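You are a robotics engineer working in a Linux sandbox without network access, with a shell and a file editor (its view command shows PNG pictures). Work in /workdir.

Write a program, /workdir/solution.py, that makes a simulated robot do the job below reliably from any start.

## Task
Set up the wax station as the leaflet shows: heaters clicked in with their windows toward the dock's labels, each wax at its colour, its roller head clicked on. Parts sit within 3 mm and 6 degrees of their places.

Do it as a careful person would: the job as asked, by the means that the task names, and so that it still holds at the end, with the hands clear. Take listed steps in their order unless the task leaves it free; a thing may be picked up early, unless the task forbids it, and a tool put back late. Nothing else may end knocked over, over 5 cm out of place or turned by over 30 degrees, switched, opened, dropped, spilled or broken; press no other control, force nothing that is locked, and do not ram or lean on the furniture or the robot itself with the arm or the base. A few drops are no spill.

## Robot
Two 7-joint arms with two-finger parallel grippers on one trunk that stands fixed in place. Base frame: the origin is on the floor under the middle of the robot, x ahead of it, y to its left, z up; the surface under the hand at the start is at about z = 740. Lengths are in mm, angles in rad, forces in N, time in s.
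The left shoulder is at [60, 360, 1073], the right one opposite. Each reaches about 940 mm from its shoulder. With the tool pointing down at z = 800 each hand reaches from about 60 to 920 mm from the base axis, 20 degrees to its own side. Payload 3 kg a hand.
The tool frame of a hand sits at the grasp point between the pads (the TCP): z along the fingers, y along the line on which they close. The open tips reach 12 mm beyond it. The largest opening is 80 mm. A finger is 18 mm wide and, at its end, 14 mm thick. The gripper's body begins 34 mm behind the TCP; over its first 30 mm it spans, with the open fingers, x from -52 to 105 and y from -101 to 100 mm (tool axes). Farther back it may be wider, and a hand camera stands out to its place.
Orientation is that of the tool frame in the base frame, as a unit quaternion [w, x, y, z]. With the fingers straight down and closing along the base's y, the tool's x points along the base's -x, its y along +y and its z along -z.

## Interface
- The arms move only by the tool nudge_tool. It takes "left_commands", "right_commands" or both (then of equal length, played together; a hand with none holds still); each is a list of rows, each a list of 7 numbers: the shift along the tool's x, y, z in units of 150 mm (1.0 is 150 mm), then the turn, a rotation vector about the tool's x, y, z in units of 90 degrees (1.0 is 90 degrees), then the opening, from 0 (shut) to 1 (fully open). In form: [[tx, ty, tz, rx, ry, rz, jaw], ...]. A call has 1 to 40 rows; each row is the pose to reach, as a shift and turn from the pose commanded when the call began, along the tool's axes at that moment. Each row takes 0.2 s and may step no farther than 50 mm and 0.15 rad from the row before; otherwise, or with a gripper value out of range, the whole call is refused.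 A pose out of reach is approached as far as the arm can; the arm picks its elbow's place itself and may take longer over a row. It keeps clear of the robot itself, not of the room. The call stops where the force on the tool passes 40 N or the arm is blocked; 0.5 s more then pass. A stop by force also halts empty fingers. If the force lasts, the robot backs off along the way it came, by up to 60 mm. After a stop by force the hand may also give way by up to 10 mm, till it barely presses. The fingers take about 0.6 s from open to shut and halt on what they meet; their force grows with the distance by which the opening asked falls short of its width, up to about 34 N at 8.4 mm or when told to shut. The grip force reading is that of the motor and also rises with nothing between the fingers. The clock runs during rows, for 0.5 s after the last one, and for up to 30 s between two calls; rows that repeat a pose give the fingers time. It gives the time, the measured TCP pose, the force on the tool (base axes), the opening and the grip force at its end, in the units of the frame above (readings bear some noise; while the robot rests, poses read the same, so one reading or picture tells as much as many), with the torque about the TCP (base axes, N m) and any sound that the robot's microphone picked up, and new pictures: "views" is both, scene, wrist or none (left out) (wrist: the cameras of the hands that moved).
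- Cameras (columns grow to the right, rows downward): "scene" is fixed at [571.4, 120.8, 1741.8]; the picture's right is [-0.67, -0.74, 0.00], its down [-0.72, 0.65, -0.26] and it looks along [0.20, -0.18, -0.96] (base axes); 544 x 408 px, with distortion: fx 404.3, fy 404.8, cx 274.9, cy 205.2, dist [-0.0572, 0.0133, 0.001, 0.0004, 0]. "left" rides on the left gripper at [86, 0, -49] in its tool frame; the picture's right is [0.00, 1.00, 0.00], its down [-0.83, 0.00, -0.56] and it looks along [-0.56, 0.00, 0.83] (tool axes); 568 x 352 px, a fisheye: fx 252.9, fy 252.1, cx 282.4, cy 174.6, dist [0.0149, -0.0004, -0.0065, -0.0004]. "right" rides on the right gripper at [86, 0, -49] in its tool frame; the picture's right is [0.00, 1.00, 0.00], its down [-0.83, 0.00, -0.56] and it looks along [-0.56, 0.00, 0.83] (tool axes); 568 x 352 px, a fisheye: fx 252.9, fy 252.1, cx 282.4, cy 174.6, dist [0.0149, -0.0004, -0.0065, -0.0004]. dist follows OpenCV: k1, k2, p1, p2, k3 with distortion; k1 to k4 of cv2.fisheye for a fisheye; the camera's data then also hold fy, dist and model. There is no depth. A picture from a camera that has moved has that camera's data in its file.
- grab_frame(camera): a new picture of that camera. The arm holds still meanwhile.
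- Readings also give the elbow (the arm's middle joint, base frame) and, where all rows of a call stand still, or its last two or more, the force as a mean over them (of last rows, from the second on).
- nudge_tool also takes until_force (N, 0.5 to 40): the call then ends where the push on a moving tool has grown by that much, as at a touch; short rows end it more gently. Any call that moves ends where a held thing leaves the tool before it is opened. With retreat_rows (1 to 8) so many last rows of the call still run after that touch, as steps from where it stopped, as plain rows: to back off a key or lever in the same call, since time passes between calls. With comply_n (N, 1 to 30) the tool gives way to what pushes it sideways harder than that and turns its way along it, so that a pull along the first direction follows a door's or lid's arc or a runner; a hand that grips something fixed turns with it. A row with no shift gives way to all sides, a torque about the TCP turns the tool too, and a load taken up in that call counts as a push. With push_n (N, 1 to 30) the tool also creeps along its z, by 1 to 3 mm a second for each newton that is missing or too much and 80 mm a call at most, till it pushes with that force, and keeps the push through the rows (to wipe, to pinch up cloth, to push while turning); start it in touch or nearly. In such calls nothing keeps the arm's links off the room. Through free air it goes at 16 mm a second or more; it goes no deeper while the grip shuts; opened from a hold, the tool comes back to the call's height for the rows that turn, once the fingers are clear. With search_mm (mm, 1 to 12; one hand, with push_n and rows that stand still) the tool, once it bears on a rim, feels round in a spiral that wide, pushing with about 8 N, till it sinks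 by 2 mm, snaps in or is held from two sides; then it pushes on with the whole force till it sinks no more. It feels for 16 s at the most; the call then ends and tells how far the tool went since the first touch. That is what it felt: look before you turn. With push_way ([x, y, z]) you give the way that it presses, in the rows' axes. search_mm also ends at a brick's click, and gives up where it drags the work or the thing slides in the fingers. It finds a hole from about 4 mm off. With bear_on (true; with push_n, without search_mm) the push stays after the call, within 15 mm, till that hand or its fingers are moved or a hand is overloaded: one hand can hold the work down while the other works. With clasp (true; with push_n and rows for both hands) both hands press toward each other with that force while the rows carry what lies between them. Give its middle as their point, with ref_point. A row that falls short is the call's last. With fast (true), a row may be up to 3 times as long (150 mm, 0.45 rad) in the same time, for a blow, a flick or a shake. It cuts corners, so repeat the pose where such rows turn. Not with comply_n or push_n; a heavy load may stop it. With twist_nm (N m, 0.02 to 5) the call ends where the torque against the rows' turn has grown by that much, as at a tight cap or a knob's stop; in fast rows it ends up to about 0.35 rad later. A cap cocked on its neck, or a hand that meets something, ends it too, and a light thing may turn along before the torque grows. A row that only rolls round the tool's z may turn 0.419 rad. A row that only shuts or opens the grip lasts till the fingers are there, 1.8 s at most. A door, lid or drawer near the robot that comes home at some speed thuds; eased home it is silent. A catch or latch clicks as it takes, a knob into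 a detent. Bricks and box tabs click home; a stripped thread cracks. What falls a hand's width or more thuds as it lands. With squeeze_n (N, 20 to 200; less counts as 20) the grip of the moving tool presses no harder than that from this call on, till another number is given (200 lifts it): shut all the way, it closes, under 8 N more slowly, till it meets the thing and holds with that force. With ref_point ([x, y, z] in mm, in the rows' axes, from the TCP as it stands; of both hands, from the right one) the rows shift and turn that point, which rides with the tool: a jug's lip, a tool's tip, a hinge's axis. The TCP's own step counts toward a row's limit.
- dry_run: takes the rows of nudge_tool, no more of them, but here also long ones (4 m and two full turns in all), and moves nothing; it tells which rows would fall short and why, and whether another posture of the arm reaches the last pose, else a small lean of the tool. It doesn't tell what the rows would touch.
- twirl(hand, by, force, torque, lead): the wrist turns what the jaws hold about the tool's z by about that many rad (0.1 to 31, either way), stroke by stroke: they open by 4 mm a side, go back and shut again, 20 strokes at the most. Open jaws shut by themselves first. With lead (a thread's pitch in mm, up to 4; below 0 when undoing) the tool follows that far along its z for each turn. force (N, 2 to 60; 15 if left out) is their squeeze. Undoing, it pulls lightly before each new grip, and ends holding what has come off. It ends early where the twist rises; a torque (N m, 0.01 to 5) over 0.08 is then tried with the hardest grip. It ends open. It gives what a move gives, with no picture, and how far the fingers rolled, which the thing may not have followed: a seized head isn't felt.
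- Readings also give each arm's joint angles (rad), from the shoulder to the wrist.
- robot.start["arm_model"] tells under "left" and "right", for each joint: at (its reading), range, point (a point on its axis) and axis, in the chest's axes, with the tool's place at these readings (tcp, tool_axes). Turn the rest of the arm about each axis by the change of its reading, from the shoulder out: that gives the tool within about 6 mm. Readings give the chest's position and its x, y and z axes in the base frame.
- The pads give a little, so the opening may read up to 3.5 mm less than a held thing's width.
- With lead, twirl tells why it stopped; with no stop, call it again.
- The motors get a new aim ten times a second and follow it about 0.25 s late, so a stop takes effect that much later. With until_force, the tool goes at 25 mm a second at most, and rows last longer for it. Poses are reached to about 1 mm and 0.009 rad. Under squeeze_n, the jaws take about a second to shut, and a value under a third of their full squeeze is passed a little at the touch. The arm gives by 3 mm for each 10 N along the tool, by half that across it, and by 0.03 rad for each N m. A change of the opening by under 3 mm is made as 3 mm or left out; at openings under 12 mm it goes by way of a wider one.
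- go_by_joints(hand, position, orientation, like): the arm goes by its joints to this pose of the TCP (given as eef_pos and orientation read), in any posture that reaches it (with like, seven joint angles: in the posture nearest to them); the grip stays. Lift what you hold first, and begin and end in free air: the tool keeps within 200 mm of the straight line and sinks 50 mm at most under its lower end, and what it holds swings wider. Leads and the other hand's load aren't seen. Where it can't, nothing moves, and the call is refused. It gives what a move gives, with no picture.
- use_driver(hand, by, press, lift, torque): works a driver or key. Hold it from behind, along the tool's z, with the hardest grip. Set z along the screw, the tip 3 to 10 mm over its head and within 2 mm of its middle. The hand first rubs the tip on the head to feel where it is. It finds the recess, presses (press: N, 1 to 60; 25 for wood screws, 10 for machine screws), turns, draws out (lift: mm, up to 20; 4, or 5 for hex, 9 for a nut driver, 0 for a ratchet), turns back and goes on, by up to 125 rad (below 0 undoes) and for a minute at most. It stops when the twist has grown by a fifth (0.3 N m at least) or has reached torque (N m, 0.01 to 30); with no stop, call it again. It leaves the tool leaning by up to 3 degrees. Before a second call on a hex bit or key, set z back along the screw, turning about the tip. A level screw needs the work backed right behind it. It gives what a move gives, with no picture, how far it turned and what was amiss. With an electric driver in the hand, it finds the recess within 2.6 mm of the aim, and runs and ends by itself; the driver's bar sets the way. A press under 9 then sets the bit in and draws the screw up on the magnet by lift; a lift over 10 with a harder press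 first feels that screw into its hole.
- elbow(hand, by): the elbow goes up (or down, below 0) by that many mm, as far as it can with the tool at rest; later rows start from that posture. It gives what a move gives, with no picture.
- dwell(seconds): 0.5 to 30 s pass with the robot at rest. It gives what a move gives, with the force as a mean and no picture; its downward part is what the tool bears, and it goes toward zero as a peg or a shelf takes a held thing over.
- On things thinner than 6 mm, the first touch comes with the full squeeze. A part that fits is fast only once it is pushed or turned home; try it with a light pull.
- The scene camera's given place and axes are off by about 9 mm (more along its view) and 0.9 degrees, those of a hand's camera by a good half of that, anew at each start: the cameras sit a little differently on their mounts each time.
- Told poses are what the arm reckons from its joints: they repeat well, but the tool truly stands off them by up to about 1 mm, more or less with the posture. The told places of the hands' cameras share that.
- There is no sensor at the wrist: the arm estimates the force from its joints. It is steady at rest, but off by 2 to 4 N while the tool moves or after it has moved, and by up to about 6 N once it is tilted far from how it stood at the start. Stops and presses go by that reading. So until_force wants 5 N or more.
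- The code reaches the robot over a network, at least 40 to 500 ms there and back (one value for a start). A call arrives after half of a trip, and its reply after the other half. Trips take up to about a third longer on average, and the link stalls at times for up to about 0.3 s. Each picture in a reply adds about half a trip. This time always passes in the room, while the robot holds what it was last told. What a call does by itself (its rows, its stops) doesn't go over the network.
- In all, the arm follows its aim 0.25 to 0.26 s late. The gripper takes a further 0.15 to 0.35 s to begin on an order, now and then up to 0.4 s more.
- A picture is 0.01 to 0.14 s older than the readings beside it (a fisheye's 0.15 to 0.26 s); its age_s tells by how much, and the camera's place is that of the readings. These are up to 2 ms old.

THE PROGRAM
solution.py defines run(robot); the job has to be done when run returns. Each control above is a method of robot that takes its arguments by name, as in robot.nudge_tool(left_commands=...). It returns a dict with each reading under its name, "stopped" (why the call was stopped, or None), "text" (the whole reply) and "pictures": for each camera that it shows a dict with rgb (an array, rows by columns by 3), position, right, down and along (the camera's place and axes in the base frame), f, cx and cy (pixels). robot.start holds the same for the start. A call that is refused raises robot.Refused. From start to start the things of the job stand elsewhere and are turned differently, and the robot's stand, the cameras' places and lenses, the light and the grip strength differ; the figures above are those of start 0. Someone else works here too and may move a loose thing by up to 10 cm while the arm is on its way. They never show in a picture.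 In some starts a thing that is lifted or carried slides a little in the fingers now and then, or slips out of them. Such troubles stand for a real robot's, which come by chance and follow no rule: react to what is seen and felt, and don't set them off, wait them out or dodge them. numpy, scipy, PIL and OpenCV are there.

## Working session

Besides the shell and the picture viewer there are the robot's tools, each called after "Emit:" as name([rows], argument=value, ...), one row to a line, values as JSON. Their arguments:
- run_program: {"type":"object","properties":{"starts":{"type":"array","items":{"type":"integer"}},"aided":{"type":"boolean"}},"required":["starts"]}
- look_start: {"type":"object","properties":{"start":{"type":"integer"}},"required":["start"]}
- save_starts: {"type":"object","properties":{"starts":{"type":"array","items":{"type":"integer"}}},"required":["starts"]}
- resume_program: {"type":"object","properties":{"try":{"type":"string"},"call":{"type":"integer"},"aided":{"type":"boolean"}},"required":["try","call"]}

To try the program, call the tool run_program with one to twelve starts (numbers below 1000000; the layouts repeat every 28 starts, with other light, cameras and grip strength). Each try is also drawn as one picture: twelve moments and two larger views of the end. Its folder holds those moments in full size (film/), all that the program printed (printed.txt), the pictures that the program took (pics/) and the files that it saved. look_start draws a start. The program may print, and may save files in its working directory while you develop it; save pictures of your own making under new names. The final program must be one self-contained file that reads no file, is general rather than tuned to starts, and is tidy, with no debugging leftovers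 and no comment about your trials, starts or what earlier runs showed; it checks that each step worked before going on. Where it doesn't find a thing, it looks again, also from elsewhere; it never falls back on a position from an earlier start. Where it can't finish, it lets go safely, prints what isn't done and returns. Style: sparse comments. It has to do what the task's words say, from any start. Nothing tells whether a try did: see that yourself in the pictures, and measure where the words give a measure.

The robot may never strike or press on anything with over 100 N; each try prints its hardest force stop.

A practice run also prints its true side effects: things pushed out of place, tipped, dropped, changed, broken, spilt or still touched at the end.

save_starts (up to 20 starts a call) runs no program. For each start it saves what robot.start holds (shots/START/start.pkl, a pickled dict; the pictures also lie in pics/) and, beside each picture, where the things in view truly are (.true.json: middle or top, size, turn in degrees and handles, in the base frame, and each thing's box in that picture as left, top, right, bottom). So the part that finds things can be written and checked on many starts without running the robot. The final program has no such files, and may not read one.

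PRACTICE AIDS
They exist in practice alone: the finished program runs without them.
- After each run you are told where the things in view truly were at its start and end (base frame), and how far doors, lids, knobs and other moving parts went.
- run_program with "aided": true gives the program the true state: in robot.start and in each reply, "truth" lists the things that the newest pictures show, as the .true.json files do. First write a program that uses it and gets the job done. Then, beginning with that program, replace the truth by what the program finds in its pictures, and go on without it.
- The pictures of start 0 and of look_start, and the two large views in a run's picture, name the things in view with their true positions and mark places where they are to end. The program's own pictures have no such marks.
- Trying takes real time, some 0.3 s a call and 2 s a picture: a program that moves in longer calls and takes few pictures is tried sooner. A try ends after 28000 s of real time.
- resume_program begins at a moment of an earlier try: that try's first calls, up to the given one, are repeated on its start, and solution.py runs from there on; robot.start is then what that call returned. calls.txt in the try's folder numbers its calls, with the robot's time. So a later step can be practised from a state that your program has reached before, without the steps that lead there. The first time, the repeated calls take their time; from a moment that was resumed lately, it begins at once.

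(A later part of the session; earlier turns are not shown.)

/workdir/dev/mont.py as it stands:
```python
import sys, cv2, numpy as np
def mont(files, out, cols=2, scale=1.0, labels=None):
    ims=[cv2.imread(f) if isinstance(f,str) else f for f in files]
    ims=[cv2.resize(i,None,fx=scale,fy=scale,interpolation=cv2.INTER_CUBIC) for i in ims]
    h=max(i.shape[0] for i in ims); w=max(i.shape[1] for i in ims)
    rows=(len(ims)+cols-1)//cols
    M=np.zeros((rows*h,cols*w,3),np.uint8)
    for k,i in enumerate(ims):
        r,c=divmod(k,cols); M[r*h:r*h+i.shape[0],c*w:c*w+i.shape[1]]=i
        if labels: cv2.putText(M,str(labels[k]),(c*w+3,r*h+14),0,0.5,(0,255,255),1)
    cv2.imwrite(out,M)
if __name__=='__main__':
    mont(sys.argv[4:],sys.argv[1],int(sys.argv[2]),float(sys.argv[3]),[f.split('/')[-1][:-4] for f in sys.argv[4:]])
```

```bash
cd /workdir; cat dev/src/20_vision.py
```

```text
# ---------------------------------------------------------------- pictures

MOUNT = pose(np.c_[Y, turn(Y, -34.2) @ -X, turn(Y, -34.2) @ Z], (86, 0, -49))

# For each colour, the mix of R, G and B that rises on entering it.
TINTS = {
    "green": (-0.8, 1.6, -0.8), "pink": (1.3, -1.2, -0.1), "yellow": (0.8, 0.3, -1.1),
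    "blue": (-1.2, 0.1, 1.1), "purple": (0.7, -1.7, 1.0), "white": (0.3, 0.3, 0.4),
    "shade": (-0.33, -0.34, -0.33), "clear": (0.6, 0.7, 0.7), "red": (1.3, -0.8, -0.5),
}
# Hue with its spread, then the least and the most saturation.
HUES = {"green": (114, 35, 0.25, 2), "pink": (-9, 22, 0.2, 0.56), "red": (4, 18, 0.5, 2),
        "yellow": (38, 17, 0.38, 2), "blue": (205, 25, 0.24, 2), "purple": (280, 32, 0.1, 0.5)}


class Camera:
    def __init__(self):
        self.error = np.eye(4)


class View:
    def __init__(self, picture, camera, opening):
        self.camera, self.opening = camera, opening
        self.rgb = picture["rgb"].astype(np.float32)
        self.smooth = cv2.GaussianBlur(self.rgb, (0, 0), 0.7)
        axes = np.c_[picture["right"], picture["down"], picture["along"]]
        self.told = pose(Rotation.from_matrix(axes).as_matrix(), picture["position"])
        self.tool = self.told @ inverse(MOUNT)
        self.focal = np.array([picture["f"], picture["fy"]])
        self.centre = np.array([picture["cx"], picture["cy"]])
        self.dist = np.array(picture["dist"])
        self.grey, self.colours, self.mask = None, None, None
        self.balance(None)

    @property
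    def pose(self):
        return self.told @ self.camera.error

    def bend(self, angle):
        return angle * np.polyval(np.r_[self.dist[::-1], 1], angle * angle)

    def project(self, points):
        T = self.pose
        c = (points - T[:3, 3]) @ T[:3, :3]
        r = np.hypot(c[..., 0], c[..., 1]) + 1e-9
        scale = self.bend(np.minimum(np.arctan2(r, c[..., 2]), 1.5)) / r
        return self.centre + self.focal * c[..., :2] * scale[..., None]

    def rays(self, pixels):
        q = (np.asarray(pixels, float) - self.centre) / self.focal
        r = np.linalg.norm(q, axis=-1, keepdims=True) + 1e-9
        angle = r
        for _ in range(4):
            angle = angle - (self.bend(angle) - r)
        return np.concatenate([q / r * np.sin(angle), np.cos(angle)], -1) @ self.pose[:3, :3].T

    def on_level(self, pixels, z):
        eye, rays = self.pose[:3, 3], self.rays(pixels)
        return eye + rays * ((z - eye[2]) / np.minimum(rays[..., 2:], -1e-3))

    def draw(self, mask, corners, value):
        """Fills the outline of a convex piece, which the lens bends."""
        between = (corners[:, None] + corners[None]).reshape(-1, 3) / 2
        cv2.fillConvexPoly(mask, cv2.convexHull(self.project(between).round().astype(np.int32)), value)

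    def balance(self, dock):
        """Masks the hand and reads the colours, with the dark board as their measure."""
        self.mask = np.zeros(self.rgb.shape[:2], np.uint8)
        cv2.circle(self.mask, tuple(self.centre.astype(int).tolist()), 272, 1, -1)
        for corners in hand_outline(self.opening):
            self.draw(self.mask, apply(self.tool, corners), 0)
        self.mask[:3] = self.mask[-3:] = self.mask[:, :3] = self.mask[:, -3:] = 0
        colours = self.smooth[self.mask > 0][::40]
        low, high = 10, 35
        if dock is not None:
            pixels = self.project(apply(dock @ BOARD_AT, grid(BOARD.low + 10, BOARD.high - 10, 10)))
            if self.shows(pixels).sum() > 100:
                colours, low, high = sample(self.smooth, pixels[self.shows(pixels)]), 15, 70
        colours = colours[np.argsort(colours.sum(1))]
        self.grey = np.median(colours[len(colours) * low // 100:len(colours) * high // 100], 0) + 1
        self.colours = colour_maps(self.smooth / self.grey)
        if dock is not None:
            pixels = np.dstack(np.mgrid[:self.mask.shape[0]:4, :self.mask.shape[1]:4][::-1])
            ground = apply(inverse(dock), self.on_level(pixels, dock[2, 3]))[..., :2]
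            beyond = np.any((ground < WORKTOP[0]) | (ground > WORKTOP[1]), -1)
            beyond = cv2.resize(beyond.astype(np.uint8), self.mask.shape[::-1]) > 0
            self.colours[beyond, -3:] = np.minimum(self.colours[beyond, -3:], 0.5)

    def shows(self, pixels):
        return sample(self.mask, pixels, cv2.INTER_NEAREST) > 0


def ramp(value, middle, width):
    return np.clip(0.5 + (value - middle) / width, 0, 1)


def colour_maps(rgb):
    """How much each pixel looks like each of COLOURS, from 0 to 1."""
    hue, saturation, _ = np.moveaxis(cv2.cvtColor(rgb, cv2.COLOR_RGB2HSV), 2, 0)
    light = rgb.mean(2) + 0.01
    warm = (rgb[..., 0] - rgb[..., 2]) / light
    greenish = (rgb[..., 1] - (rgb[..., 0] + rgb[..., 2]) / 2) / light
    maps = [ramp(spread - np.abs(wrapped(hue - middle)), 0, 8) * ramp(saturation, least, 0.06)
            * ramp(-saturation, -most, 0.06) * ramp(light, 0.45, 0.2)
            for middle, spread, least, most in HUES.values()]
    plain = ramp(0.078 - np.abs(greenish), 0, 0.04)
    white = ramp(light + 6 * np.clip(warm, 0, 0.1), 1.65, 0.3) * ramp(-saturation, -0.27, 0.08)
    around = np.where((plain > 0.5) & (saturation < 0.12), light, 1).astype(np.float32)
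    around = cv2.resize(cv2.blur(around, (5, 5)), None, fx=0.25, fy=0.25)
    around = cv2.morphologyEx(around, cv2.MORPH_OPEN, np.ones((25, 25), np.uint8))
    around = cv2.resize(cv2.blur(around, (9, 9)), light.shape[::-1])
    clear = ramp(light / np.maximum(around, 0.95), 1.25, 0.25) * ramp(-np.abs(warm), -0.09, 0.05)
    maps += [white * plain, clear * plain * ramp(-light, -2.3, 0.4), ramp(-light, -1.3, 0.4)]
    return np.dstack(maps).astype(np.float32)


def sample(image, pixels, how=cv2.INTER_LINEAR):
    flat = np.asarray(pixels, np.float32).reshape(-1, 2)
    if not len(flat):
        return np.zeros(pixels.shape[:-1] + image.shape[2:], image.dtype)
    padded = np.resize(flat, (-(-len(flat) // 256), 256, 2))
    values = cv2.remap(image, padded, None, how, borderValue=0)
    return values.reshape((-1,) + image.shape[2:])[:len(flat)].reshape(
        pixels.shape[:-1] + image.shape[2:])


def hand_outline(opening):
    """What the hand's camera sees of the hand, as convex pieces in the tool frame."""
    pieces = [box_corners((-25, y, -45), (25, y + 20, -32)) for y in range(-100, 100, 20)]
    for side in (-1, 1):
        for low, high in (((-10, 0, -8), (10, 16, 13)), ((-11, 4, -22), (11, 23, -6)),
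                          ((-12, 6, -36), (12, 29, -20))):
            pieces.append((box_corners(low, high) + Y * opening / 2) * (1, side, 1))
    return pieces


# ---------------------------------------------------------------- fitting shapes to edges

def along_outline(points, eye, spacing):
    """Evenly spaced points on a closed outline, as seen from the eye, and their tangents."""
    ends = np.roll(points, -1, 0)
    seen = np.linalg.norm(unit(ends - eye) - unit(points - eye), axis=1)
    total = np.r_[0, np.cumsum(seen)]
    stops = np.arange(spacing / 2, total[-1], spacing)
    k = np.searchsorted(total, stops, "right") - 1
    share = ((stops - total[k]) / seen[k])[:, None]
    return points[k] + share * (ends[k] - points[k]), unit(ends[k] - points[k])


def outline(shape, eye, spacing):
    """A shape's visible edges: points, outward normals, tints and weights, in its own frame."""
    found = []
    for solid in shape.solids:
        inner = solid.corners.mean(0)
        look = unit(inner - eye)
        across = unit(np.cross(look, (0.31, 0.89, 0.33)))
        rays = solid.corners - eye
        flat = rays @ np.c_[across, np.cross(look, across)] / np.maximum(rays @ look, 1)[:, None]
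        hull = cv2.convexHull(flat.astype(np.float32), returnPoints=False)[:, 0]
        found.append((solid, inner, *along_outline(solid.corners[hull], eye, spacing)))
    for mark in shape.marks:
        inner = mark.points.mean(0)
        if unit(eye - inner) @ mark.normal > min(0.2, np.linalg.norm(eye - inner) / 2000):
            found.append((mark, inner, *along_outline(mark.points, eye, spacing)))
    edges = []
    for source, inner, points, tangents in found:
        keep = np.ones(len(points), bool)
        for solid in shape.solids:
            if solid is not source:
                enter, leave = solid.span(eye, points)
                merges = isinstance(source, Solid) and solid.colour == source.colour
                keep &= (enter >= leave) | ((enter > 0.99) & (not merges))
        normals = unit(np.cross(tangents, points - eye))
        normals *= np.sign(np.sum(normals * (points - inner), 1))[:, None]
        rest = np.tile(np.r_[TINTS[source.colour], source.weight], (len(points), 1))
        edges.append(np.c_[points, normals, rest][keep])
    edges = np.vstack(edges)
    return edges[:, :3], edges[:, 3:6], edges[:, 6:9], edges[:, 9]


def hidden(eye, points, things, margin=1.0):
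    """Which points the things, each (shape, pose), hide from the eye."""
    covered = np.zeros(len(points), bool)
    for shape, T in things:
        if shape.kind == "cover":
            continue
        back = inverse(T)
        start, rays = apply(back, eye), (points - eye) @ back[:3, :3].T + 1e-9
        a, b = (shape.low - margin - start) / rays, (shape.high + margin - start) / rays
        enter, leave = np.minimum(a, b).max(1), np.maximum(a, b).min(1)
        slack = (2 + 2 * margin) / np.linalg.norm(rays, axis=1)
        covered |= (enter < leave) & (leave > 0) & (enter < 1 - slack)
    return covered


class Edges:
    """Where a picture shows the edges of posed shapes, as offsets along the edges' normals."""

    def __init__(self, view, group, reach, others=()):
        eye = view.pose[:3, 3]
        columns = []
        for k, (shape, T) in enumerate(group):
            points, normals, tints, weights = outline(shape, apply(inverse(T), eye), 0.01)
            points, normals = apply(T, points), normals @ T[:3, :3].T
            keep = ~hidden(eye, points, [*group[:k], *group[k + 1:], *others])
            columns.append(np.c_[points, normals, tints, weights][keep])
        table = np.vstack(columns)
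        pixels = view.project(table[:, :3])
        step = view.project(table[:, :3] + table[:, 3:6]) - pixels
        keep = view.shows(pixels + 2 * unit(step)) & view.shows(pixels - 2 * unit(step))
        table, self.pixels, step = table[keep], pixels[keep], step[keep]
        self.points, self.normals, self.trust = table[:, :3], table[:, 3:6], table[:, 9]
        self.scale, self.way = np.linalg.norm(step, axis=1), unit(step)
        self.offset, self.strength = self.search(view, table[:, 6:9], reach)

    def search(self, view, tints, reach):
        stops = np.arange(-reach - 1.5, reach + 1.51, 0.5)
        lines = self.pixels[:, None] + stops[:, None] * self.way[:, None]
        side = 1.2 * self.way[:, None, ::-1] * (1, -1)
        colours = sum(sample(view.smooth, lines + k * side) for k in (-1, 0, 1)) / 3
        fall = (colours[:, :-4] - colours[:, 4:]) * (90 / view.grey)
        stops = stops[2:-2]
        size = np.linalg.norm(fall, axis=2)
        strength = np.maximum(np.einsum("nsc,nc->ns", fall, tints), 0) + 0.15 * size
        a, b, c = strength[:, :-2], strength[:, 1:-1], strength[:, 2:]
        stops = stops[1:-1]
        peaks = (b >= a) & (b > c) & view.shows(lines[:, 3:-3])
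        merit = np.where(peaks, b * np.exp(-0.7 * (stops / reach) ** 2), 0)
        rows, best = np.arange(len(merit)), merit.argmax(1)
        a, b, c = a[rows, best], b[rows, best], c[rows, best]
        offset = stops[best] + 0.25 * np.clip((a - c) / np.minimum(a - 2 * b + c, -1e-6), -1, 1)
        return offset, np.where(peaks[rows, best], b, 0)

    def firmness(self):
        return self.trust * np.clip((self.strength - 5) / 15, 0, 1)


def fit(group, views, frame, slack, reaches=(10, 6, 4, 3, 2, 2), others=()):
    """Moves a rigid group of (shape, pose) onto the edges in the views.

    slack tells how far it may shift (mm) along and turn (degrees) about the axes of frame.
    Gives the motion, the share of its edges that were found and the motion's information matrix.
    """
    prior = np.diag(np.r_[slack[:3], np.radians(slack[3:])] ** -2.0)
    change, motion, information, support = np.zeros(6), np.eye(4), prior, 0.0
    for reach in reaches:
        moved = [(shape, motion @ T) for shape, T in group]
        seen = [Edges(view, moved, reach, others) for view in views]
        points, normals, scale, offset, firm, trust = (np.concatenate(column) for column in zip(*[
            (e.points, e.normals, e.scale, e.offset, e.firmness(), e.trust) for e in seen]))
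        if len(points) < 8:
            return motion, 0.0, prior
        origin = apply(motion, frame[:3, 3])
        J = np.c_[normals @ frame[:3, :3], np.cross(points - origin, normals) @ frame[:3, :3]]
        J *= scale[:, None]
        step = np.zeros(6)
        for width in reach * np.array([0.8, 0.5, 0.35, 0.25]):
            weight = firm / (1 + ((offset - J @ step) / width) ** 2) ** 2 / (0.5 + width) ** 2
            information = J.T @ (J * weight[:, None]) + prior
            step = np.linalg.solve(information, J.T @ (weight * offset) - prior @ change)
        change = change + step
        motion = frame @ twist(change) @ inverse(frame)
        support = np.sum(firm * np.exp(-((offset - J @ step) / 1.2) ** 2)) / np.sum(trust)
    return motion, support, information


def calibrate(views, dock, height_doubt):
    """Finds the dock's pose and the hand cameras' mounting errors from many views of the dock."""
    cameras = list(dict.fromkeys(view.camera for view in views))
    wobble = np.diag(np.r_[[0.4] * 3, [0.0012] * 3] ** 2)
    for reaches in ((18, 12, 8, 5, 3), (5, 3, 2, 2)):
        sights = []
        for view in views:
            frame = shifted(dock, Z * DOCK_TOP)
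            motion, support, information = fit([(DOCK, dock)], [view], frame,
                                               (15, 15, 15, 2, 2, 4), reaches)
            if support > 0.4:
                root = np.linalg.inv(np.linalg.cholesky(np.linalg.inv(information) + wobble))
                sights.append((view, inverse(view.pose) @ motion @ frame, root))

        def misses(x):
            top = shifted(dock, Z * DOCK_TOP) @ twist(x[:6])
            errors = x[6:].reshape(-1, 6)
            rows = [x[:6] / (50, 50, height_doubt, 0.001, 0.001, 0.1),
                    (errors / (5, 5, 5, 0.008, 0.008, 0.008)).ravel()]
            for view, seen, root in sights:
                error = twist(errors[cameras.index(view.camera)])
                rows.append(root @ untwist(inverse(top) @ view.told @ error @ seen))
            return np.concatenate(rows)

        x = np.zeros(6 + 6 * len(cameras))
        x = least_squares(misses, x, loss="soft_l1", f_scale=2.0, x_scale="jac").x
        top = shifted(dock, Z * DOCK_TOP) @ twist(x[:6])
        dock = pose(turn(Z, heading(top[:3, 0])), top[:3, 3] - Z * DOCK_TOP)
        for camera, error in zip(cameras, x[6:].reshape(-1, 6)):
            camera.error = twist(error)
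    return dock, [view for view, _, _ in sights]
```

```bash
cd /workdir; cat dev/src/30_find.py dev/debug.py dev/sub.py dev/lg; ls runs dev
```

```text
# ---------------------------------------------------------------- finding shapes by their colours

UPRIGHT = [np.eye(3)]
ON_FACE, ON_BACK, ON_SIDE, ON_TOP = turn(X, 90), turn(X, -90), turn(Y, 90), turn(X, 180)
TOPPLED = {"heater": [ON_FACE, ON_BACK, ON_SIDE], "wax": [ON_FACE, ON_SIDE], "bottle": [ON_FACE],
           "head": [ON_FACE, turn(X, 118), ON_SIDE], "cover": [ON_FACE, ON_SIDE, ON_TOP]}


def free_masks(views, things):
    """For each view, the pixels that neither the hand nor the known things fill."""
    masks = [view.mask.copy() for view in views]
    for view, mask in zip(views, masks):
        for shape, T in things:
            view.draw(mask, apply(T, box_corners(shape.low - 1, shape.high + 1)), 0)
    return masks


def pixel_indices(view, points):
    pixels = np.clip(view.project(points).round(), 0, np.array(view.mask.shape[::-1]) - 1)
    return pixels[..., 1].astype(int), pixels[..., 0].astype(int)


def agreement(shape, poses, views, masks, count=None):
    """For each pose, the area whose colours bear the shape out, less the rest; and both together."""
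    points, normals, colours = (column[:count] for column in shape.paint)
    points = points @ poses[:, :3, :3].transpose(0, 2, 1) + poses[:, None, :3, 3]
    normals = normals @ poses[:, :3, :3].transpose(0, 2, 1)
    if shape.kind == "cover":  # only its level faces catch the light
        normals = Z * (np.abs(normals[..., 2:]) > 0.7)
    score, area = np.zeros((2, len(poses)))
    for view, mask in zip(views, masks):
        toward = view.pose[:3, 3] - points.mean(1)
        weights = np.einsum("npi,ni->np", normals, toward / np.sum(toward ** 2, 1)[:, None])
        n, p = np.nonzero(weights > 0)
        rows, columns = pixel_indices(view, points[n, p])
        weights = weights[n, p] * mask[rows, columns] * 300 / len(colours)
        score += np.bincount(n, weights * (2 * view.colours[rows, columns, colours[p]] - 1), len(poses))
        area += np.bincount(n, weights, len(poses))
    return score, area


def likely_spots(shape, height, spots, views, masks, count):
    """The spots over which the views agree on the shape's colour."""
    levels = [0.98] if shape.kind == "cover" else [0.2, 0.5, 0.8, 0.95]
    points = spots[:, None] + np.outer(levels, Z * height)
    own, white = COLOURS.index(shape.colour), COLOURS.index("white")
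    share = 0.5 if white in shape.paint[2] else 0.0
    total, seen = np.zeros((2, len(spots)))
    for view, mask in zip(views, masks):
        rows, columns = pixel_indices(view, points)
        like = np.maximum(view.colours[rows, columns, own], share * view.colours[rows, columns, white])
        total += np.mean(mask[rows, columns] * like, 1)
        seen += np.mean(mask[rows, columns], 1)
    merit = total / (seen + 0.5)
    best = np.argsort(-merit)[:count]
    return spots[best[merit[best] > 0.25]]


def resting(shape, rotation, spot):
    """The pose of a shape that is turned so and rests with its middle over the spot."""
    height = np.max((shape.middle - shape.corners) @ rotation[2])
    return pose(rotation, spot + Z * height - rotation @ shape.middle)


def guesses(shape, postures, spots, views, masks, count):
    """The poses, all unlike each other, that explain the most of the colours."""
    poses = []
    for posture in postures:
        height = np.ptp(shape.corners @ posture[2])
        period = 180 if abs(posture[2, 2]) > 0.9 and shape.kind != "dock" else 360
        turned = [resting(shape, turn(Z, yaw) @ posture, 0) for yaw in range(0, period, 12)]
        poses += [shifted(T, spot) for spot in likely_spots(shape, height, spots, views, masks, 160)
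                  for T in turned]
    if not poses:
        return []
    poses = np.array(poses)
    poses = poses[np.argsort(-agreement(shape, poses, views, masks, 90)[0])[:500]]
    scores = agreement(shape, poses, views, masks, 400)[0]
    found = []
    for k in np.argsort(-scores):
        if len(found) == count or scores[k] < max(0.4 * scores.max(), 0):
            break
        if all(np.linalg.norm(apply(poses[k], shape.middle) - apply(T, shape.middle)) > 14
               or degrees_between(poses[k], T) > 30 for T in found):
            found.append(poses[k])
    return found


def nearest_views(shape, T, views, others, count):
    """The views that show the most of a shape."""
    points = apply(T, shape.paint[0][:60])
    merits = [np.mean(view.shows(view.project(points)) & ~hidden(view.pose[:3, 3], points, others))
              / np.linalg.norm(view.pose[:3, 3] - T[:3, 3]) for view in views]
    return [views[k] for k in np.argsort(merits)[::-1][:count] if merits[k] > 0]


def window_evidence(T, views, others):
    """Above zero where the views show a heater's window on the side where the pose has it."""
    evidence = 0.0
    for view, side in itertools.product(views, (-1, 1)):
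        points = apply(T, [(x, 18 * side, z) for z in range(46, 82, 5) for x in (0, -11, 11)])
        eye, pixels = view.pose[:3, 3], view.project(points)
        toward = eye - points.mean(0)
        weight = side * T[:3, 1] @ unit(toward) - 0.15
        seen = (view.shows(pixels) & ~hidden(eye, points, others)).reshape(-1, 3).all(1)
        if weight > 0 and seen.any():
            light = sample(view.smooth, pixels).mean(1).reshape(-1, 3)[seen] + 1
            darker = np.clip(1 - light[:, 0] / light[:, 1:].min(1), 0, 0.3)
            evidence -= side * weight * np.sum(darker - 0.12) * 300 / np.linalg.norm(toward)
    return evidence


def is_upright(T):
    return T[2, 2] > 0.99


class Part:
    def __init__(self, shape, name):
        self.shape, self.name = shape, name
        self.pose, self.found, self.seated = None, False, False
        self.searches, self.window = 0, 0.0


class Scene:
    """What is known of the things on the table."""

    def __init__(self, dock):
        self.site = dock  # where the dock stood at first, which tells where the board is
        self.dock = dock
        self.parts = [Part(TRAY, "scrap tray"),
                      *(Part(WAX[colour], f"{wax} wax") for colour, wax in WAXES.items()),
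                      Part(BOTTLE, "oil bottle"), *(Part(HEATER, "heater") for _ in WAXES),
                      *(Part(HEAD[colour], f"{colour} roller head") for colour in WAXES),
                      *(Part(COVER, "cover") for _ in WAXES)]

    def known(self, but=None):
        return [part for part in self.parts if part.found and part is not but]

    def things(self, but=None):
        return [(DOCK, self.dock)] + [(part.shape, part.pose) for part in self.known(but)]

    def move_dock(self, motion):
        def moved(T):
            return pose(turn(Z, heading(motion[:3, :3] @ T[:3, 0])), (*(motion @ T)[:2, 3], T[2, 3]))

        self.dock = moved(self.dock)
        for part in self.parts:
            if part.seated:
                part.pose = moved(part.pose)

    def floor(self):
        return [(BOARD.low, BOARD.high, self.site @ BOARD_AT),
                ((-900, -700, -60), (900, 500, BOARD.low[2]), self.site)]

    def backdrop(self):
        """The room behind the dock, where the leaflet stands."""
        return [((-450, WORKTOP[1, 1], 0), (450, 400, 300), self.site)]

    def ground(self, points):
        """The height of the board or the table under the points."""
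        local = apply(inverse(self.site @ BOARD_AT), points)[..., :2]
        on_board = np.all(np.abs(local) < BOARD.high[:2], -1)
        return self.site[2, 3] - BOARD.size[2] * ~on_board

    def spots(self, pitch):
        spots = apply(self.site, grid(*WORKTOP, pitch))
        spots[:, 2] = self.ground(spots)
        return spots

    def refine(self, shape, T, views, others, slack=8.0):
        """Fits a resting shape to the views. Gives its pose and how well they bear it out."""
        views = nearest_views(shape, T, views, others, 5)
        if not views:
            return T, 0.0
        sag = (0.5, 0.3, 0.3) if is_upright(T) else (3, 4, 4)
        for reaches in ((9, 6, 4), (3, 2, 2)):
            frame = pose(at=apply(T, shape.middle))
            motion, support, _ = fit([(shape, T)], views, frame, (slack, slack, *sag, 2 * slack),
                                     reaches, others)
            T = motion @ T
            if is_upright(T):
                middle = apply(T, shape.middle)
                T = pose(turn(Z, heading(T[:3, 0])), (*middle[:2], self.ground(middle)))
        score, area = agreement(shape, T[None], views, free_masks(views, others))
        return T, support * np.clip(0.5 + 0.5 * score[0] / (area[0] + 0.01), 0, 1)

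    def search(self, shape, views, others):
        """The pose of a shape anywhere among the others, and how sure it is."""
        masks, spots = free_masks(views, others), self.spots(5)
        for other, T in others:
            spots = spots[other.outside(apply(inverse(T), spots + Z * 12)) > 5]
        best = None, 0.0
        for postures, odds in ((UPRIGHT, 1.0), (TOPPLED.get(shape.kind, []), 0.85)):
            for guess in guesses(shape, postures, spots, views, masks, 4):
                T, sureness = self.refine(shape, guess, views, others)
                if sureness * odds > best[1]:
                    best = T, sureness * odds
            if best[1] > 0.55:
                break
        T, sureness = best
        if T is not None and shape.kind == "heater" and window_evidence(T, views, others) < 0:
            T = T @ pose(turn(Z, 180))
        return T, sureness


def rough_dock(views):
    spots = grid((450, -500), (1100, 500), 8) + Z * 748
    found = guesses(DOCK, UPRIGHT, spots, views, free_masks(views, []), 2)
    fits = [(fit([(DOCK, T)], views, T, (20, 20, 5, 1, 1, 10), (20, 14, 10, 6, 4, 3)), T) for T in found]
    fits = [(support, motion @ T) for (motion, support, _), T in fits if support > 0.4]
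    return max(fits, key=lambda found: found[0])[1] if fits else None


import pickle, atexit, sys as _sys
np.set_printoptions(precision=1, suppress=True, linewidth=220)
DBG = dict(truth={}, shots=[], robot=None, fine=[], last=[])
def log(*a, level=0):
    line = ' '.join(str(x) for x in a)
    open('fine.txt', 'a').write(line + '\n')
    if level == 0 and line.startswith(('SETBACK', 'NOTE')): print(line[:200])
def fmt(T):
    v = untwist(T); return '%s %s' % (v[:3], np.degrees(v[3:]))
def _match(shape, name):
    k = {'dock': 'dock', 'heater': 'roll-on', 'cover': 'cover', 'bottle': 'bottle', 'tray': 'tray'}.get(shape.kind)
    if shape.kind == 'wax': k = WAXES[shape.colour] + ' wax'
    if shape.kind == 'head': k = shape.colour + ' roller'
    return k in name
def compare(shape, T):
    if T is None: return 'none'
    m = apply(T, shape.middle); L = [t for t in DBG['last'] + list(DBG['truth'].values()) if _match(shape, t['name'])]
    tilt = np.degrees(np.arccos(np.clip(T[2, 2], -1, 1)))
    s = 'at %s yaw %.0f tilt %.0f' % (m, heading(T[:3, 0]), tilt)
    if not L: return s
    t = min(L, key=lambda t: np.linalg.norm(m - t['centre']))
    return s + ' | true-me %s yaw %.0f tilt %s' % (t['centre'] - m, t['yaw'], t['tilt'])
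def truth_of(arm, shape, T):
    if not DBG['truth']: return ''
    DBG['robot'].grab_frame(camera=arm.name)
    return compare(shape, T)
def describe(m):
    f = lambda T: 'az%4.0f t%3.0f%s L%.0f' % (heading(T[:3, 2]), np.degrees(np.arccos(-T[2, 2])), '^' if T[2, 0] > 0 else 'v', np.linalg.norm(wrists(m.arm, T[None])[0] - m.arm.shoulder))
    return '%s c%.1f %s -> %s h%.0f %s' % (m.arm.name, m.cost, f(m.start @ m.grasp), f(m.end @ m.grasp), m.grasp[2, 3], 'SEAT' if m.seats else 'to %s' % m.end[:3, 3])
class spy:
    def __init__(s, robot):
        s.r = robot; DBG['robot'] = s; s.open = {h: robot.start[h + '_opening'] for h in ('left', 'right')}; s.n = 0
    def __getattr__(s, n): return getattr(s.r, n)
    def nudge_tool(s, **k):
        r = s.r.nudge_tool(**k); s.n += 1
        for h in s.open: s.open[h] = r[h + '_opening']
        return r
    def dry_run(s, **k):
        s.n += 1; r = s.r.dry_run(**k)
        if 'every row is in reach' not in r: log('    dry run:', r['text'][:300])
        return r
    def grab_frame(s, camera):
        r = s.r.grab_frame(camera=camera); s.n += 1
        DBG['last'] = r.get('truth') or []
        for t in DBG['last']: DBG['truth'][(t['name'], tuple(t['centre']))] = t
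        log('    [shot %d call %d]' % (len(DBG['shots']), s.n), level=1)
        DBG['shots'].append(0)
        with open('shots.pk', 'ab') as f:
            pickle.dump(dict(cam=camera, pic=r['pictures'][camera], truth=r.get('truth'), read={camera + '_opening': s.open[camera]}), f)
        return r
def checkpoint(job):
    sc = job.scene; P = sc.parts
    st = dict(site=sc.site, dock=sc.dock, parts=[{k: v for k, v in p.__dict__.items() if k != 'shape'} for p in P],
              stacks={c: {k: P.index(p) for k, p in s.items()} for c, s in job.stacks.items()},
              cams=[a.camera.error for a in job.arms], jaws=[a.jaw for a in job.arms], tools=[a.tool for a in job.arms])
    DBG['robot'].dwell(seconds=0.5); DBG['robot'].n += 1
    pickle.dump(st, open('state_%d.pk' % DBG['robot'].n, 'wb')); log('  CHECKPOINT', DBG['robot'].n, level=1)
def restore(job):
    if DBG['robot'].start['clock'] < 1: return False
    import base64
    st = pickle.loads(base64.b64decode(RESUME[1])); DBG['robot'].n = RESUME[0]
    print('restored', [a.tool[:3, 3] - T[:3, 3] for a, T in zip(job.arms, st['tools'])])
    job.scene = sc = Scene(st['site']); sc.dock = st['dock']
    for p, d in zip(sc.parts, st['parts']): p.__dict__.update(d)
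    job.stacks = {c: {k: sc.parts[i] for k, i in s.items()} for c, s in st['stacks'].items()}
    for a, e, j in zip(job.arms, st['cams'], st['jaws']): a.camera.error, a.jaw = e, j
    return True
STOP_AT = None
def sub(f,a,b,n=1):
    s=open(f).read(); assert s.count(a)>=1,(f,a); open(f,'w').write(s.replace(a,b) if n==0 else s.replace(a,b,n))
G='/workdir/dev/src/10_geom.py'; V='/workdir/dev/src/20_vision.py'; F='/workdir/dev/src/30_find.py'; J='/workdir/dev/src/60_job.py'; P='/workdir/dev/src/50_plan.py'; A='/workdir/dev/src/40_arm.py'; D='/workdir/dev/debug.py'
#!/bin/bash
grep -v '\[shot' /workdir/runs/$1*/fine.txt | sed "s/'push_way': \[[^]]*\]//; s/stopped in row \([0-9]*\) ([a-z]* hand): /STOP\1 /; s/the force on the tool changed by as much.*/force/; s/; the commanded pose.*//" | cut -c1-${2:-190}
dev:
ba.py
build.sh
col.py
collect.py
debug.py
e1.py
e2.py
e3.py
e4.py
explib.py
lg
lib.py
m2.py
m3.py
m4.py
m5.py
meas.py
mont.py
src
sub.py
t_find.py
t_plan.py
x1.py
x2.py

runs:
003_start1
004_start0
005_start11
005_start4
006_start4
007_start4
008_start0
008_start15
008_start21
008_start7
009_start101
009_start135
009_start222
009_start31
009_start52
009_start67
010_start26
011_start26
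012_start1
013_start1
014_start1
015_start1
016_start1
017_start1
018_start1
```

```bash
cd /workdir; cat dev/x2.py; ls runs/018_start1 | head; cat runs/018_start1/printed.txt | head -40 | cut -c1-220; dev/lg 018 | head -60; cat dev/t_plan.py dev/lib.py; cat shots/1/pics/*scene*.true.json | head -c 3500
```

```text
def run(robot):
    print(robot.start['text'][:700])
    robot=spy(robot); arm=Arm(robot,'right'); arm.jaw=0
    T=shifted(arm.tool,-Z*100)
    print(robot.dry_run(right_commands=arm.rows(arm.path([T],25)))['text'])
    r=robot.nudge_tool(right_commands=arm.rows(arm.path([T],25)),views='scene'); print(r['text'][:900])
calls.txt
film
film.png
fine.txt
pics
printed.txt
solution.py
clock: 1032.7
left_eef_pos: [450.2, 439.7, 1078.6]
left_orientation: [-0.001, 0.866, 0.5, 0.002]
left_contact_force: [1.1, -0.5, -2.6]
left_moment: [0.23, 0.06, -0.26]
left_opening: 60.8
left_finger_force: 0.1
left_joint angles: [0.244, -0.508, -0.408, 2.519, -0.22, 1.103, -2.112]
left_elbow: [-17.1, 413.0, 1386.0]
right_eef_pos: [778.8, -43.4, 1011.7]
right_orientation: [-0.081, 0.915, 0.228, 0.324]
right_contact_force: [-0.6, -3.1, -1.1]
right_moment: [0.16, -0.07, 0.08]
right_opening: 31.7
right_finger_force: 44.3
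right_joint angles: [-2.452, -0.586, 2.855, 1.663, 0.592, 0.267, -3.648]
right_elbow: [261.1, -225.0, 1291.9]
right hand out of reach, approached as far as the arm can: row 19 (
right hand would fall short: row 2, 3, 4, 5 (row 2: joint 3, 7 at its end (1 is at the shoulder); short by 11.0 mm and 0.017 rad; another posture of the arm reaches the last pose)
clock: 1034.3
left_eef_pos: [450.2, 439.7, 1078.7]
left_orientation: [-0.001, 0.866, 0.5, 0.002]
left_contact_force: [0.4, -0.5, -2.2]
left_moment: [0.19, 0.07, -0.24]
left_opening: 60.8
left_finger_force: 0.1
left_joint angles: [0.244, -0.508, -0.408, 2.519, -0.22, 1.103, -2.112]
left_elbow: [-17.1, 413.0, 1386.0]
right_eef_pos: [779.3, -42.2, 982.3]
right_orientation: [-0.072, 0.918, 0.222, 0.321]
right_contact_force: [-1.2, -3.3, 0.5]
right_moment: [0.25, -0.17, 0.08]
right_opening: 31.7
right_finger_force: 44.3
right_joint angles: [-2.445, -0.637, 2.857, 1.66, 0.604, 0.227, -3.641]
right_elbow: [267.9, -216.9, 1280.0]
right hand out of reach, approached as far as the arm can: row 2 (row 2: joint 3, 7 at its end (1 is at the shoulder); short by 11.0 mm and 0.017 rad)
right joints allow a turn about the tool's z of: [5.934, 0.0]
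chest position: [0.0, -0.3, 1073.1]
chest axes: [[1.0, 0.
    dry run: right hand would fall short: row 2, 3, 4, 5 (row 2: joint 3, 7 at its end (1 is at the shoulder); short by 11.0 mm and 0.017 rad; another posture of the arm reaches the last pos
exec(open('/workdir/dev/lib.py').read())
class FakeArm(Arm):
    def __init__(s,n):
        s.name=n; s.side=1 if n=='left' else -1; s.shoulder=np.array([60.,360*s.side,1073])
arms=[FakeArm('left'),FakeArm('right')]
def layout(n):
    T={}
    for f in glob.glob(f'/workdir/shots/{n}/pics/*.true.json'):
        for t in json.load(open(f))['things']: T[(t['name'],tuple(t['centre']))]=t
    return list(T.values())
def tp(t):
    sh=shape_of(t['name'])
    if t['tilt']<10: return true_pose(t)
    wide=t['foot_top_z'][1]-t['foot_top_z'][0]<40
    R=turn(Z,t['yaw'])@turn(X,-90) if wide else turn(Z,t['yaw']+180)@turn(Y,90)
    return pose(R,np.array(t['centre'])-R@sh.middle)
def scene_of(n):
    L=layout(n); sc=Scene(true_pose([t for t in L if 'dock' in t['name']][0]))
    for t in L:
        sh=shape_of(t['name'])
        for p in sc.parts:
            if p.shape is sh and not p.found: p.pose=tp(t); p.found=True; break
    return sc
def descr(m):
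    a=m.start@m.grasp; b=m.end@m.grasp
    f=lambda T:'az%4.0f t%3.0f%s L%.0f'%(heading(T[:3,2]),np.degrees(np.arccos(-T[2,2])),'^' if T[2,0]>0 else 'v',np.linalg.norm(wrists(m.arm,T[None])[0]-m.arm.shoulder))
    return '%s c%.1f %s -> %s h%.0f'%(m.arm.name[0],m.cost,f(a),f(b),m.grasp[2,3])
if __name__=='__main__':
  for n in map(int,sys.argv[1:]):
    sc=scene_of(n); d=sc.dock; print('== layout',n,d[:2,3])
    st=lambda c,z:d@pose(at=(SLOT_X[c],5,z))
    jobs=[(HEATER,st(c,18)) for c in ('green','yellow','pink')]+[(WAX[c],st(c,24)) for c in WAXES]+[(HEAD[c],st(c,131.6)) for c in WAXES]+[(COVER,st(c,118)) for c in WAXES]+[(BOTTLE,st('blue',18))]
    for sh,seat in jobs:
        t0=time.time()
        for hop in range(3):
            cand=[p for p in sc.parts if p.shape is sh and p.found and not p.seated]
            if not cand: break
            opts=[(m,p) for p in cand for m in Planner(sc,arms,p).direct(seat)[:1]] or [(m,p) for p in cand for m in Planner(sc,arms,p).by_spot(seat)[:1]]
            if not opts: print('   NO PLAN',cand[0].name,cand[0].pose[:3,3]); break
            m,p=min(opts,key=lambda o:o[0].cost)
            if (not m.seats and not (sh.kind=='wax' and is_upright(p.pose))) or m.cost>7: print('  ',p.name,descr(m),'' if m.seats else 'via %s'%apply(inverse(d),m.end[:3,3])[:2],'%.1fs'%(time.time()-t0))
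            p.pose=m.end
            if m.seats: p.seated=True; break
import glob, pickle, json, sys, time
for _f in sorted(glob.glob('/workdir/dev/src/*.py')): exec(compile(open(_f).read(),_f,'exec'))
exec(open('/workdir/dev/debug.py').read())
def log(*a,level=0): print(*a)
np.set_printoptions(precision=2,suppress=True,linewidth=200)
sys.path.insert(0,'/workdir/dev')
from mont import mont
def shape_of(n):
    if 'dock' in n: return DOCK
    if 'heater' in n: return HEATER
    if 'cover' in n: return COVER
    if 'bottle' in n: return BOTTLE
    if 'tray' in n: return TRAY
    for c,w in WAXES.items():
        if w+' wax' in n: return WAX[c]
        if c+' roller' in n: return HEAD[c]
def load(run):
    import os
    if os.path.exists(f'/workdir/runs/{run}/shots.pkl'): S=pickle.load(open(f'/workdir/runs/{run}/shots.pkl','rb'))
    else:
        S=[]; f=open(f'/workdir/runs/{run}/shots.pk','rb')
        while f.peek(1): S.append(pickle.load(f))
    cams={'left':Camera(),'right':Camera()}
    V={i:View(s['pic'],cams[s['cam']],s['read'][s['cam']+'_opening']) for i,s in enumerate(S) if s['cam']!='scene'}
    T={}
    for s in S:
        for t in s['truth'] or []: T[(t['name'],tuple(t['centre']))]=t
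    return S,cams,V,list(T.values())
def true_pose(t):
    sh=shape_of(t['name']); R=turn(Z,t['yaw'])
    return pose(R,np.array(t['centre'])-Z*t['size'][2]/2)
def draw(view,group,sc=3,reach=3,others=(),crop=None,found=True):
    im=cv2.resize(view.rgb[...,::-1].astype(np.uint8),None,fx=sc,fy=sc,interpolation=cv2.INTER_CUBIC)
    m=cv2.resize(view.mask,None,fx=sc,fy=sc,interpolation=cv2.INTER_NEAREST)
    cv2.drawContours(im,cv2.findContours(m,cv2.RETR_LIST,cv2.CHAIN_APPROX_NONE)[0],-1,(255,255,0),1)
    e=Edges(view,group,reach,others)
    for p,w,o,f in zip(e.pixels,e.way,e.offset,e.firmness()):
        a=(p+0.5)*sc-0.5; b=(p+w*o+0.5)*sc-0.5
        if found and f>0.1: cv2.line(im,tuple((a*16).astype(int)),tuple((b*16).astype(int)),(0,255,255),1,cv2.LINE_AA,4)
        cv2.circle(im,tuple((a*16).astype(int)),12,(0,0,255),-1,cv2.LINE_AA,4)
    if crop and len(e.pixels):
        c=(e.pixels.min(0)+e.pixels.max(0))/2*sc; x0=int(np.clip(c[0]-crop[0]/2,0,im.shape[1]-crop[0])); y0=int(np.clip(c[1]-crop[1]/2,0,im.shape[0]-crop[1]))
        im=im[y0:y0+crop[1],x0:x0+crop[0]]
    return im
{"time_s": 0.0, "things": [{"name": "wax heater dock", "centre": [842.0, 72.0, 766.0], "size": [300.0, 100.0, 36.0], "yaw": -90.0, "tilt": 0, "foot_top_z": [748.0, 784.0], "box": [234, 146, 347, 196]}, {"name": "honey wax cartridge", "centre": [720.0, -224.0, 806.0], "size": [49.0, 24.0, 116.0], "yaw": -120.0, "tilt": 0, "foot_top_z": [748.0, 864.0]}, {"name": "clear roller cover", "centre": [722.0, 182.0, 772.0], "size": [56.0, 31.0, 48.0], "yaw": -86.0, "tilt": 0, "foot_top_z": [748.0, 796.0], "box": [244, 209, 267, 227]}, {"name": "rose wax cartridge", "centre": [842.0, -190.0, 806.0], "size": [49.0, 24.0, 116.0], "yaw": -86.0, "tilt": 0, "foot_top_z": [748.0, 864.0], "box": [373, 142, 403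, 166]}, {"name": "clear roller cover", "centre": [706.0, 119.0, 772.0], "size": [56.0, 31.0, 48.0], "yaw": 178.0, "tilt": 0, "foot_top_z": [748.0, 796.0], "box": [273, 209, 287, 233]}, {"name": "aloe wax cartridge", "centre": [654.0, -246.0, 806.0], "size": [49.0, 24.0, 116.0], "yaw": -26.0, "tilt": 0, "foot_top_z": [748.0, 864.0], "box": [409, 206, 437, 232]}, {"name": "clear roller cover", "centre": [753.0, -5.0, 772.0], "size": [56.0, 31.0, 48.0], "yaw": -106.0, "tilt": 0, "foot_top_z": [748.0, 796.0], "box": [312, 189, 335, 206]}, {"name": "after wax oil bottle", "centre": [657.0, -88.0, 804.0], "size": [34.0, 34.0, 112.0], "yaw": -90.0, "tilt": 0, "foot_top_z": [748.0, 860.0], "box": [352, 219, 372, 236]}, {"name": "roll-on heater", "centre": [662.0, 327.0, 798.0], "size": [60.0, 36.0, 100.0], "yaw": -82.0, "tilt": 0, "foot_top_z": [748.0, 848.0], "box": [186, 236, 218, 258]}, {"name": "yellow roller head", "centre": [642.0, 112.0, 762.0], "size": [46.0, 22.0, 28.0], "yaw": -85.0, "tilt": 0, "foot_top_z": [748.0, 776.0], "box": [277, 239, 295, 251]}, {"name": "roll-on heater", "centre": [752.0, 315.0, 798.0], "size": [60.0, 36.0, 100.0], "yaw": -95.0, "tilt": 0, "foot_top_z": [748.0, 848.0], "box": [188, 202, 218, 222]}, {"name": "pink roller head", "centre": [642.0, 22.0, 762.0], "size": [46.0, 22.0, 28.0], "yaw": -98.0, "tilt": 0, "foot_top_z": [748.0, 776.0], "box": [311, 237, 328, 245]}, {"name": "roll-on heater", "centre": [842.0, 327.0, 798.0], "size": [60.0, 36.0, 100.0], "yaw": -87.0, "tilt": 0, "foot_top_z": [748.0, 848.0], "box": [180, 167, 211, 192]}, {"name": "green roller head", "centre": [642.0, 202.0, 762.0], "size": [46.0, 22.0, 28.0], "yaw": -90.0, "tilt": 0, "foot_top_z": [748.0, 776.0], "box": [243, 244, 262, 255]}, {"name": "wax station board",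 "centre": [757.0, 72.0, 744.0], "size": [650.0, 340.0, 8.0], "yaw": -90.0, "tilt": 0, "foot_top_z": [740.0, 748.0], "box": [173, 130, 422, 276]}, {"name": "scrap tray", "centre": [885.0, -325.0, 752.0], "size": [100.0, 90.0, 24.0], "yaw": -90.0, "tilt": 0, "foot_top_z": [740.0, 764.0], "box": [406, 121, 447, 157]}]}
```

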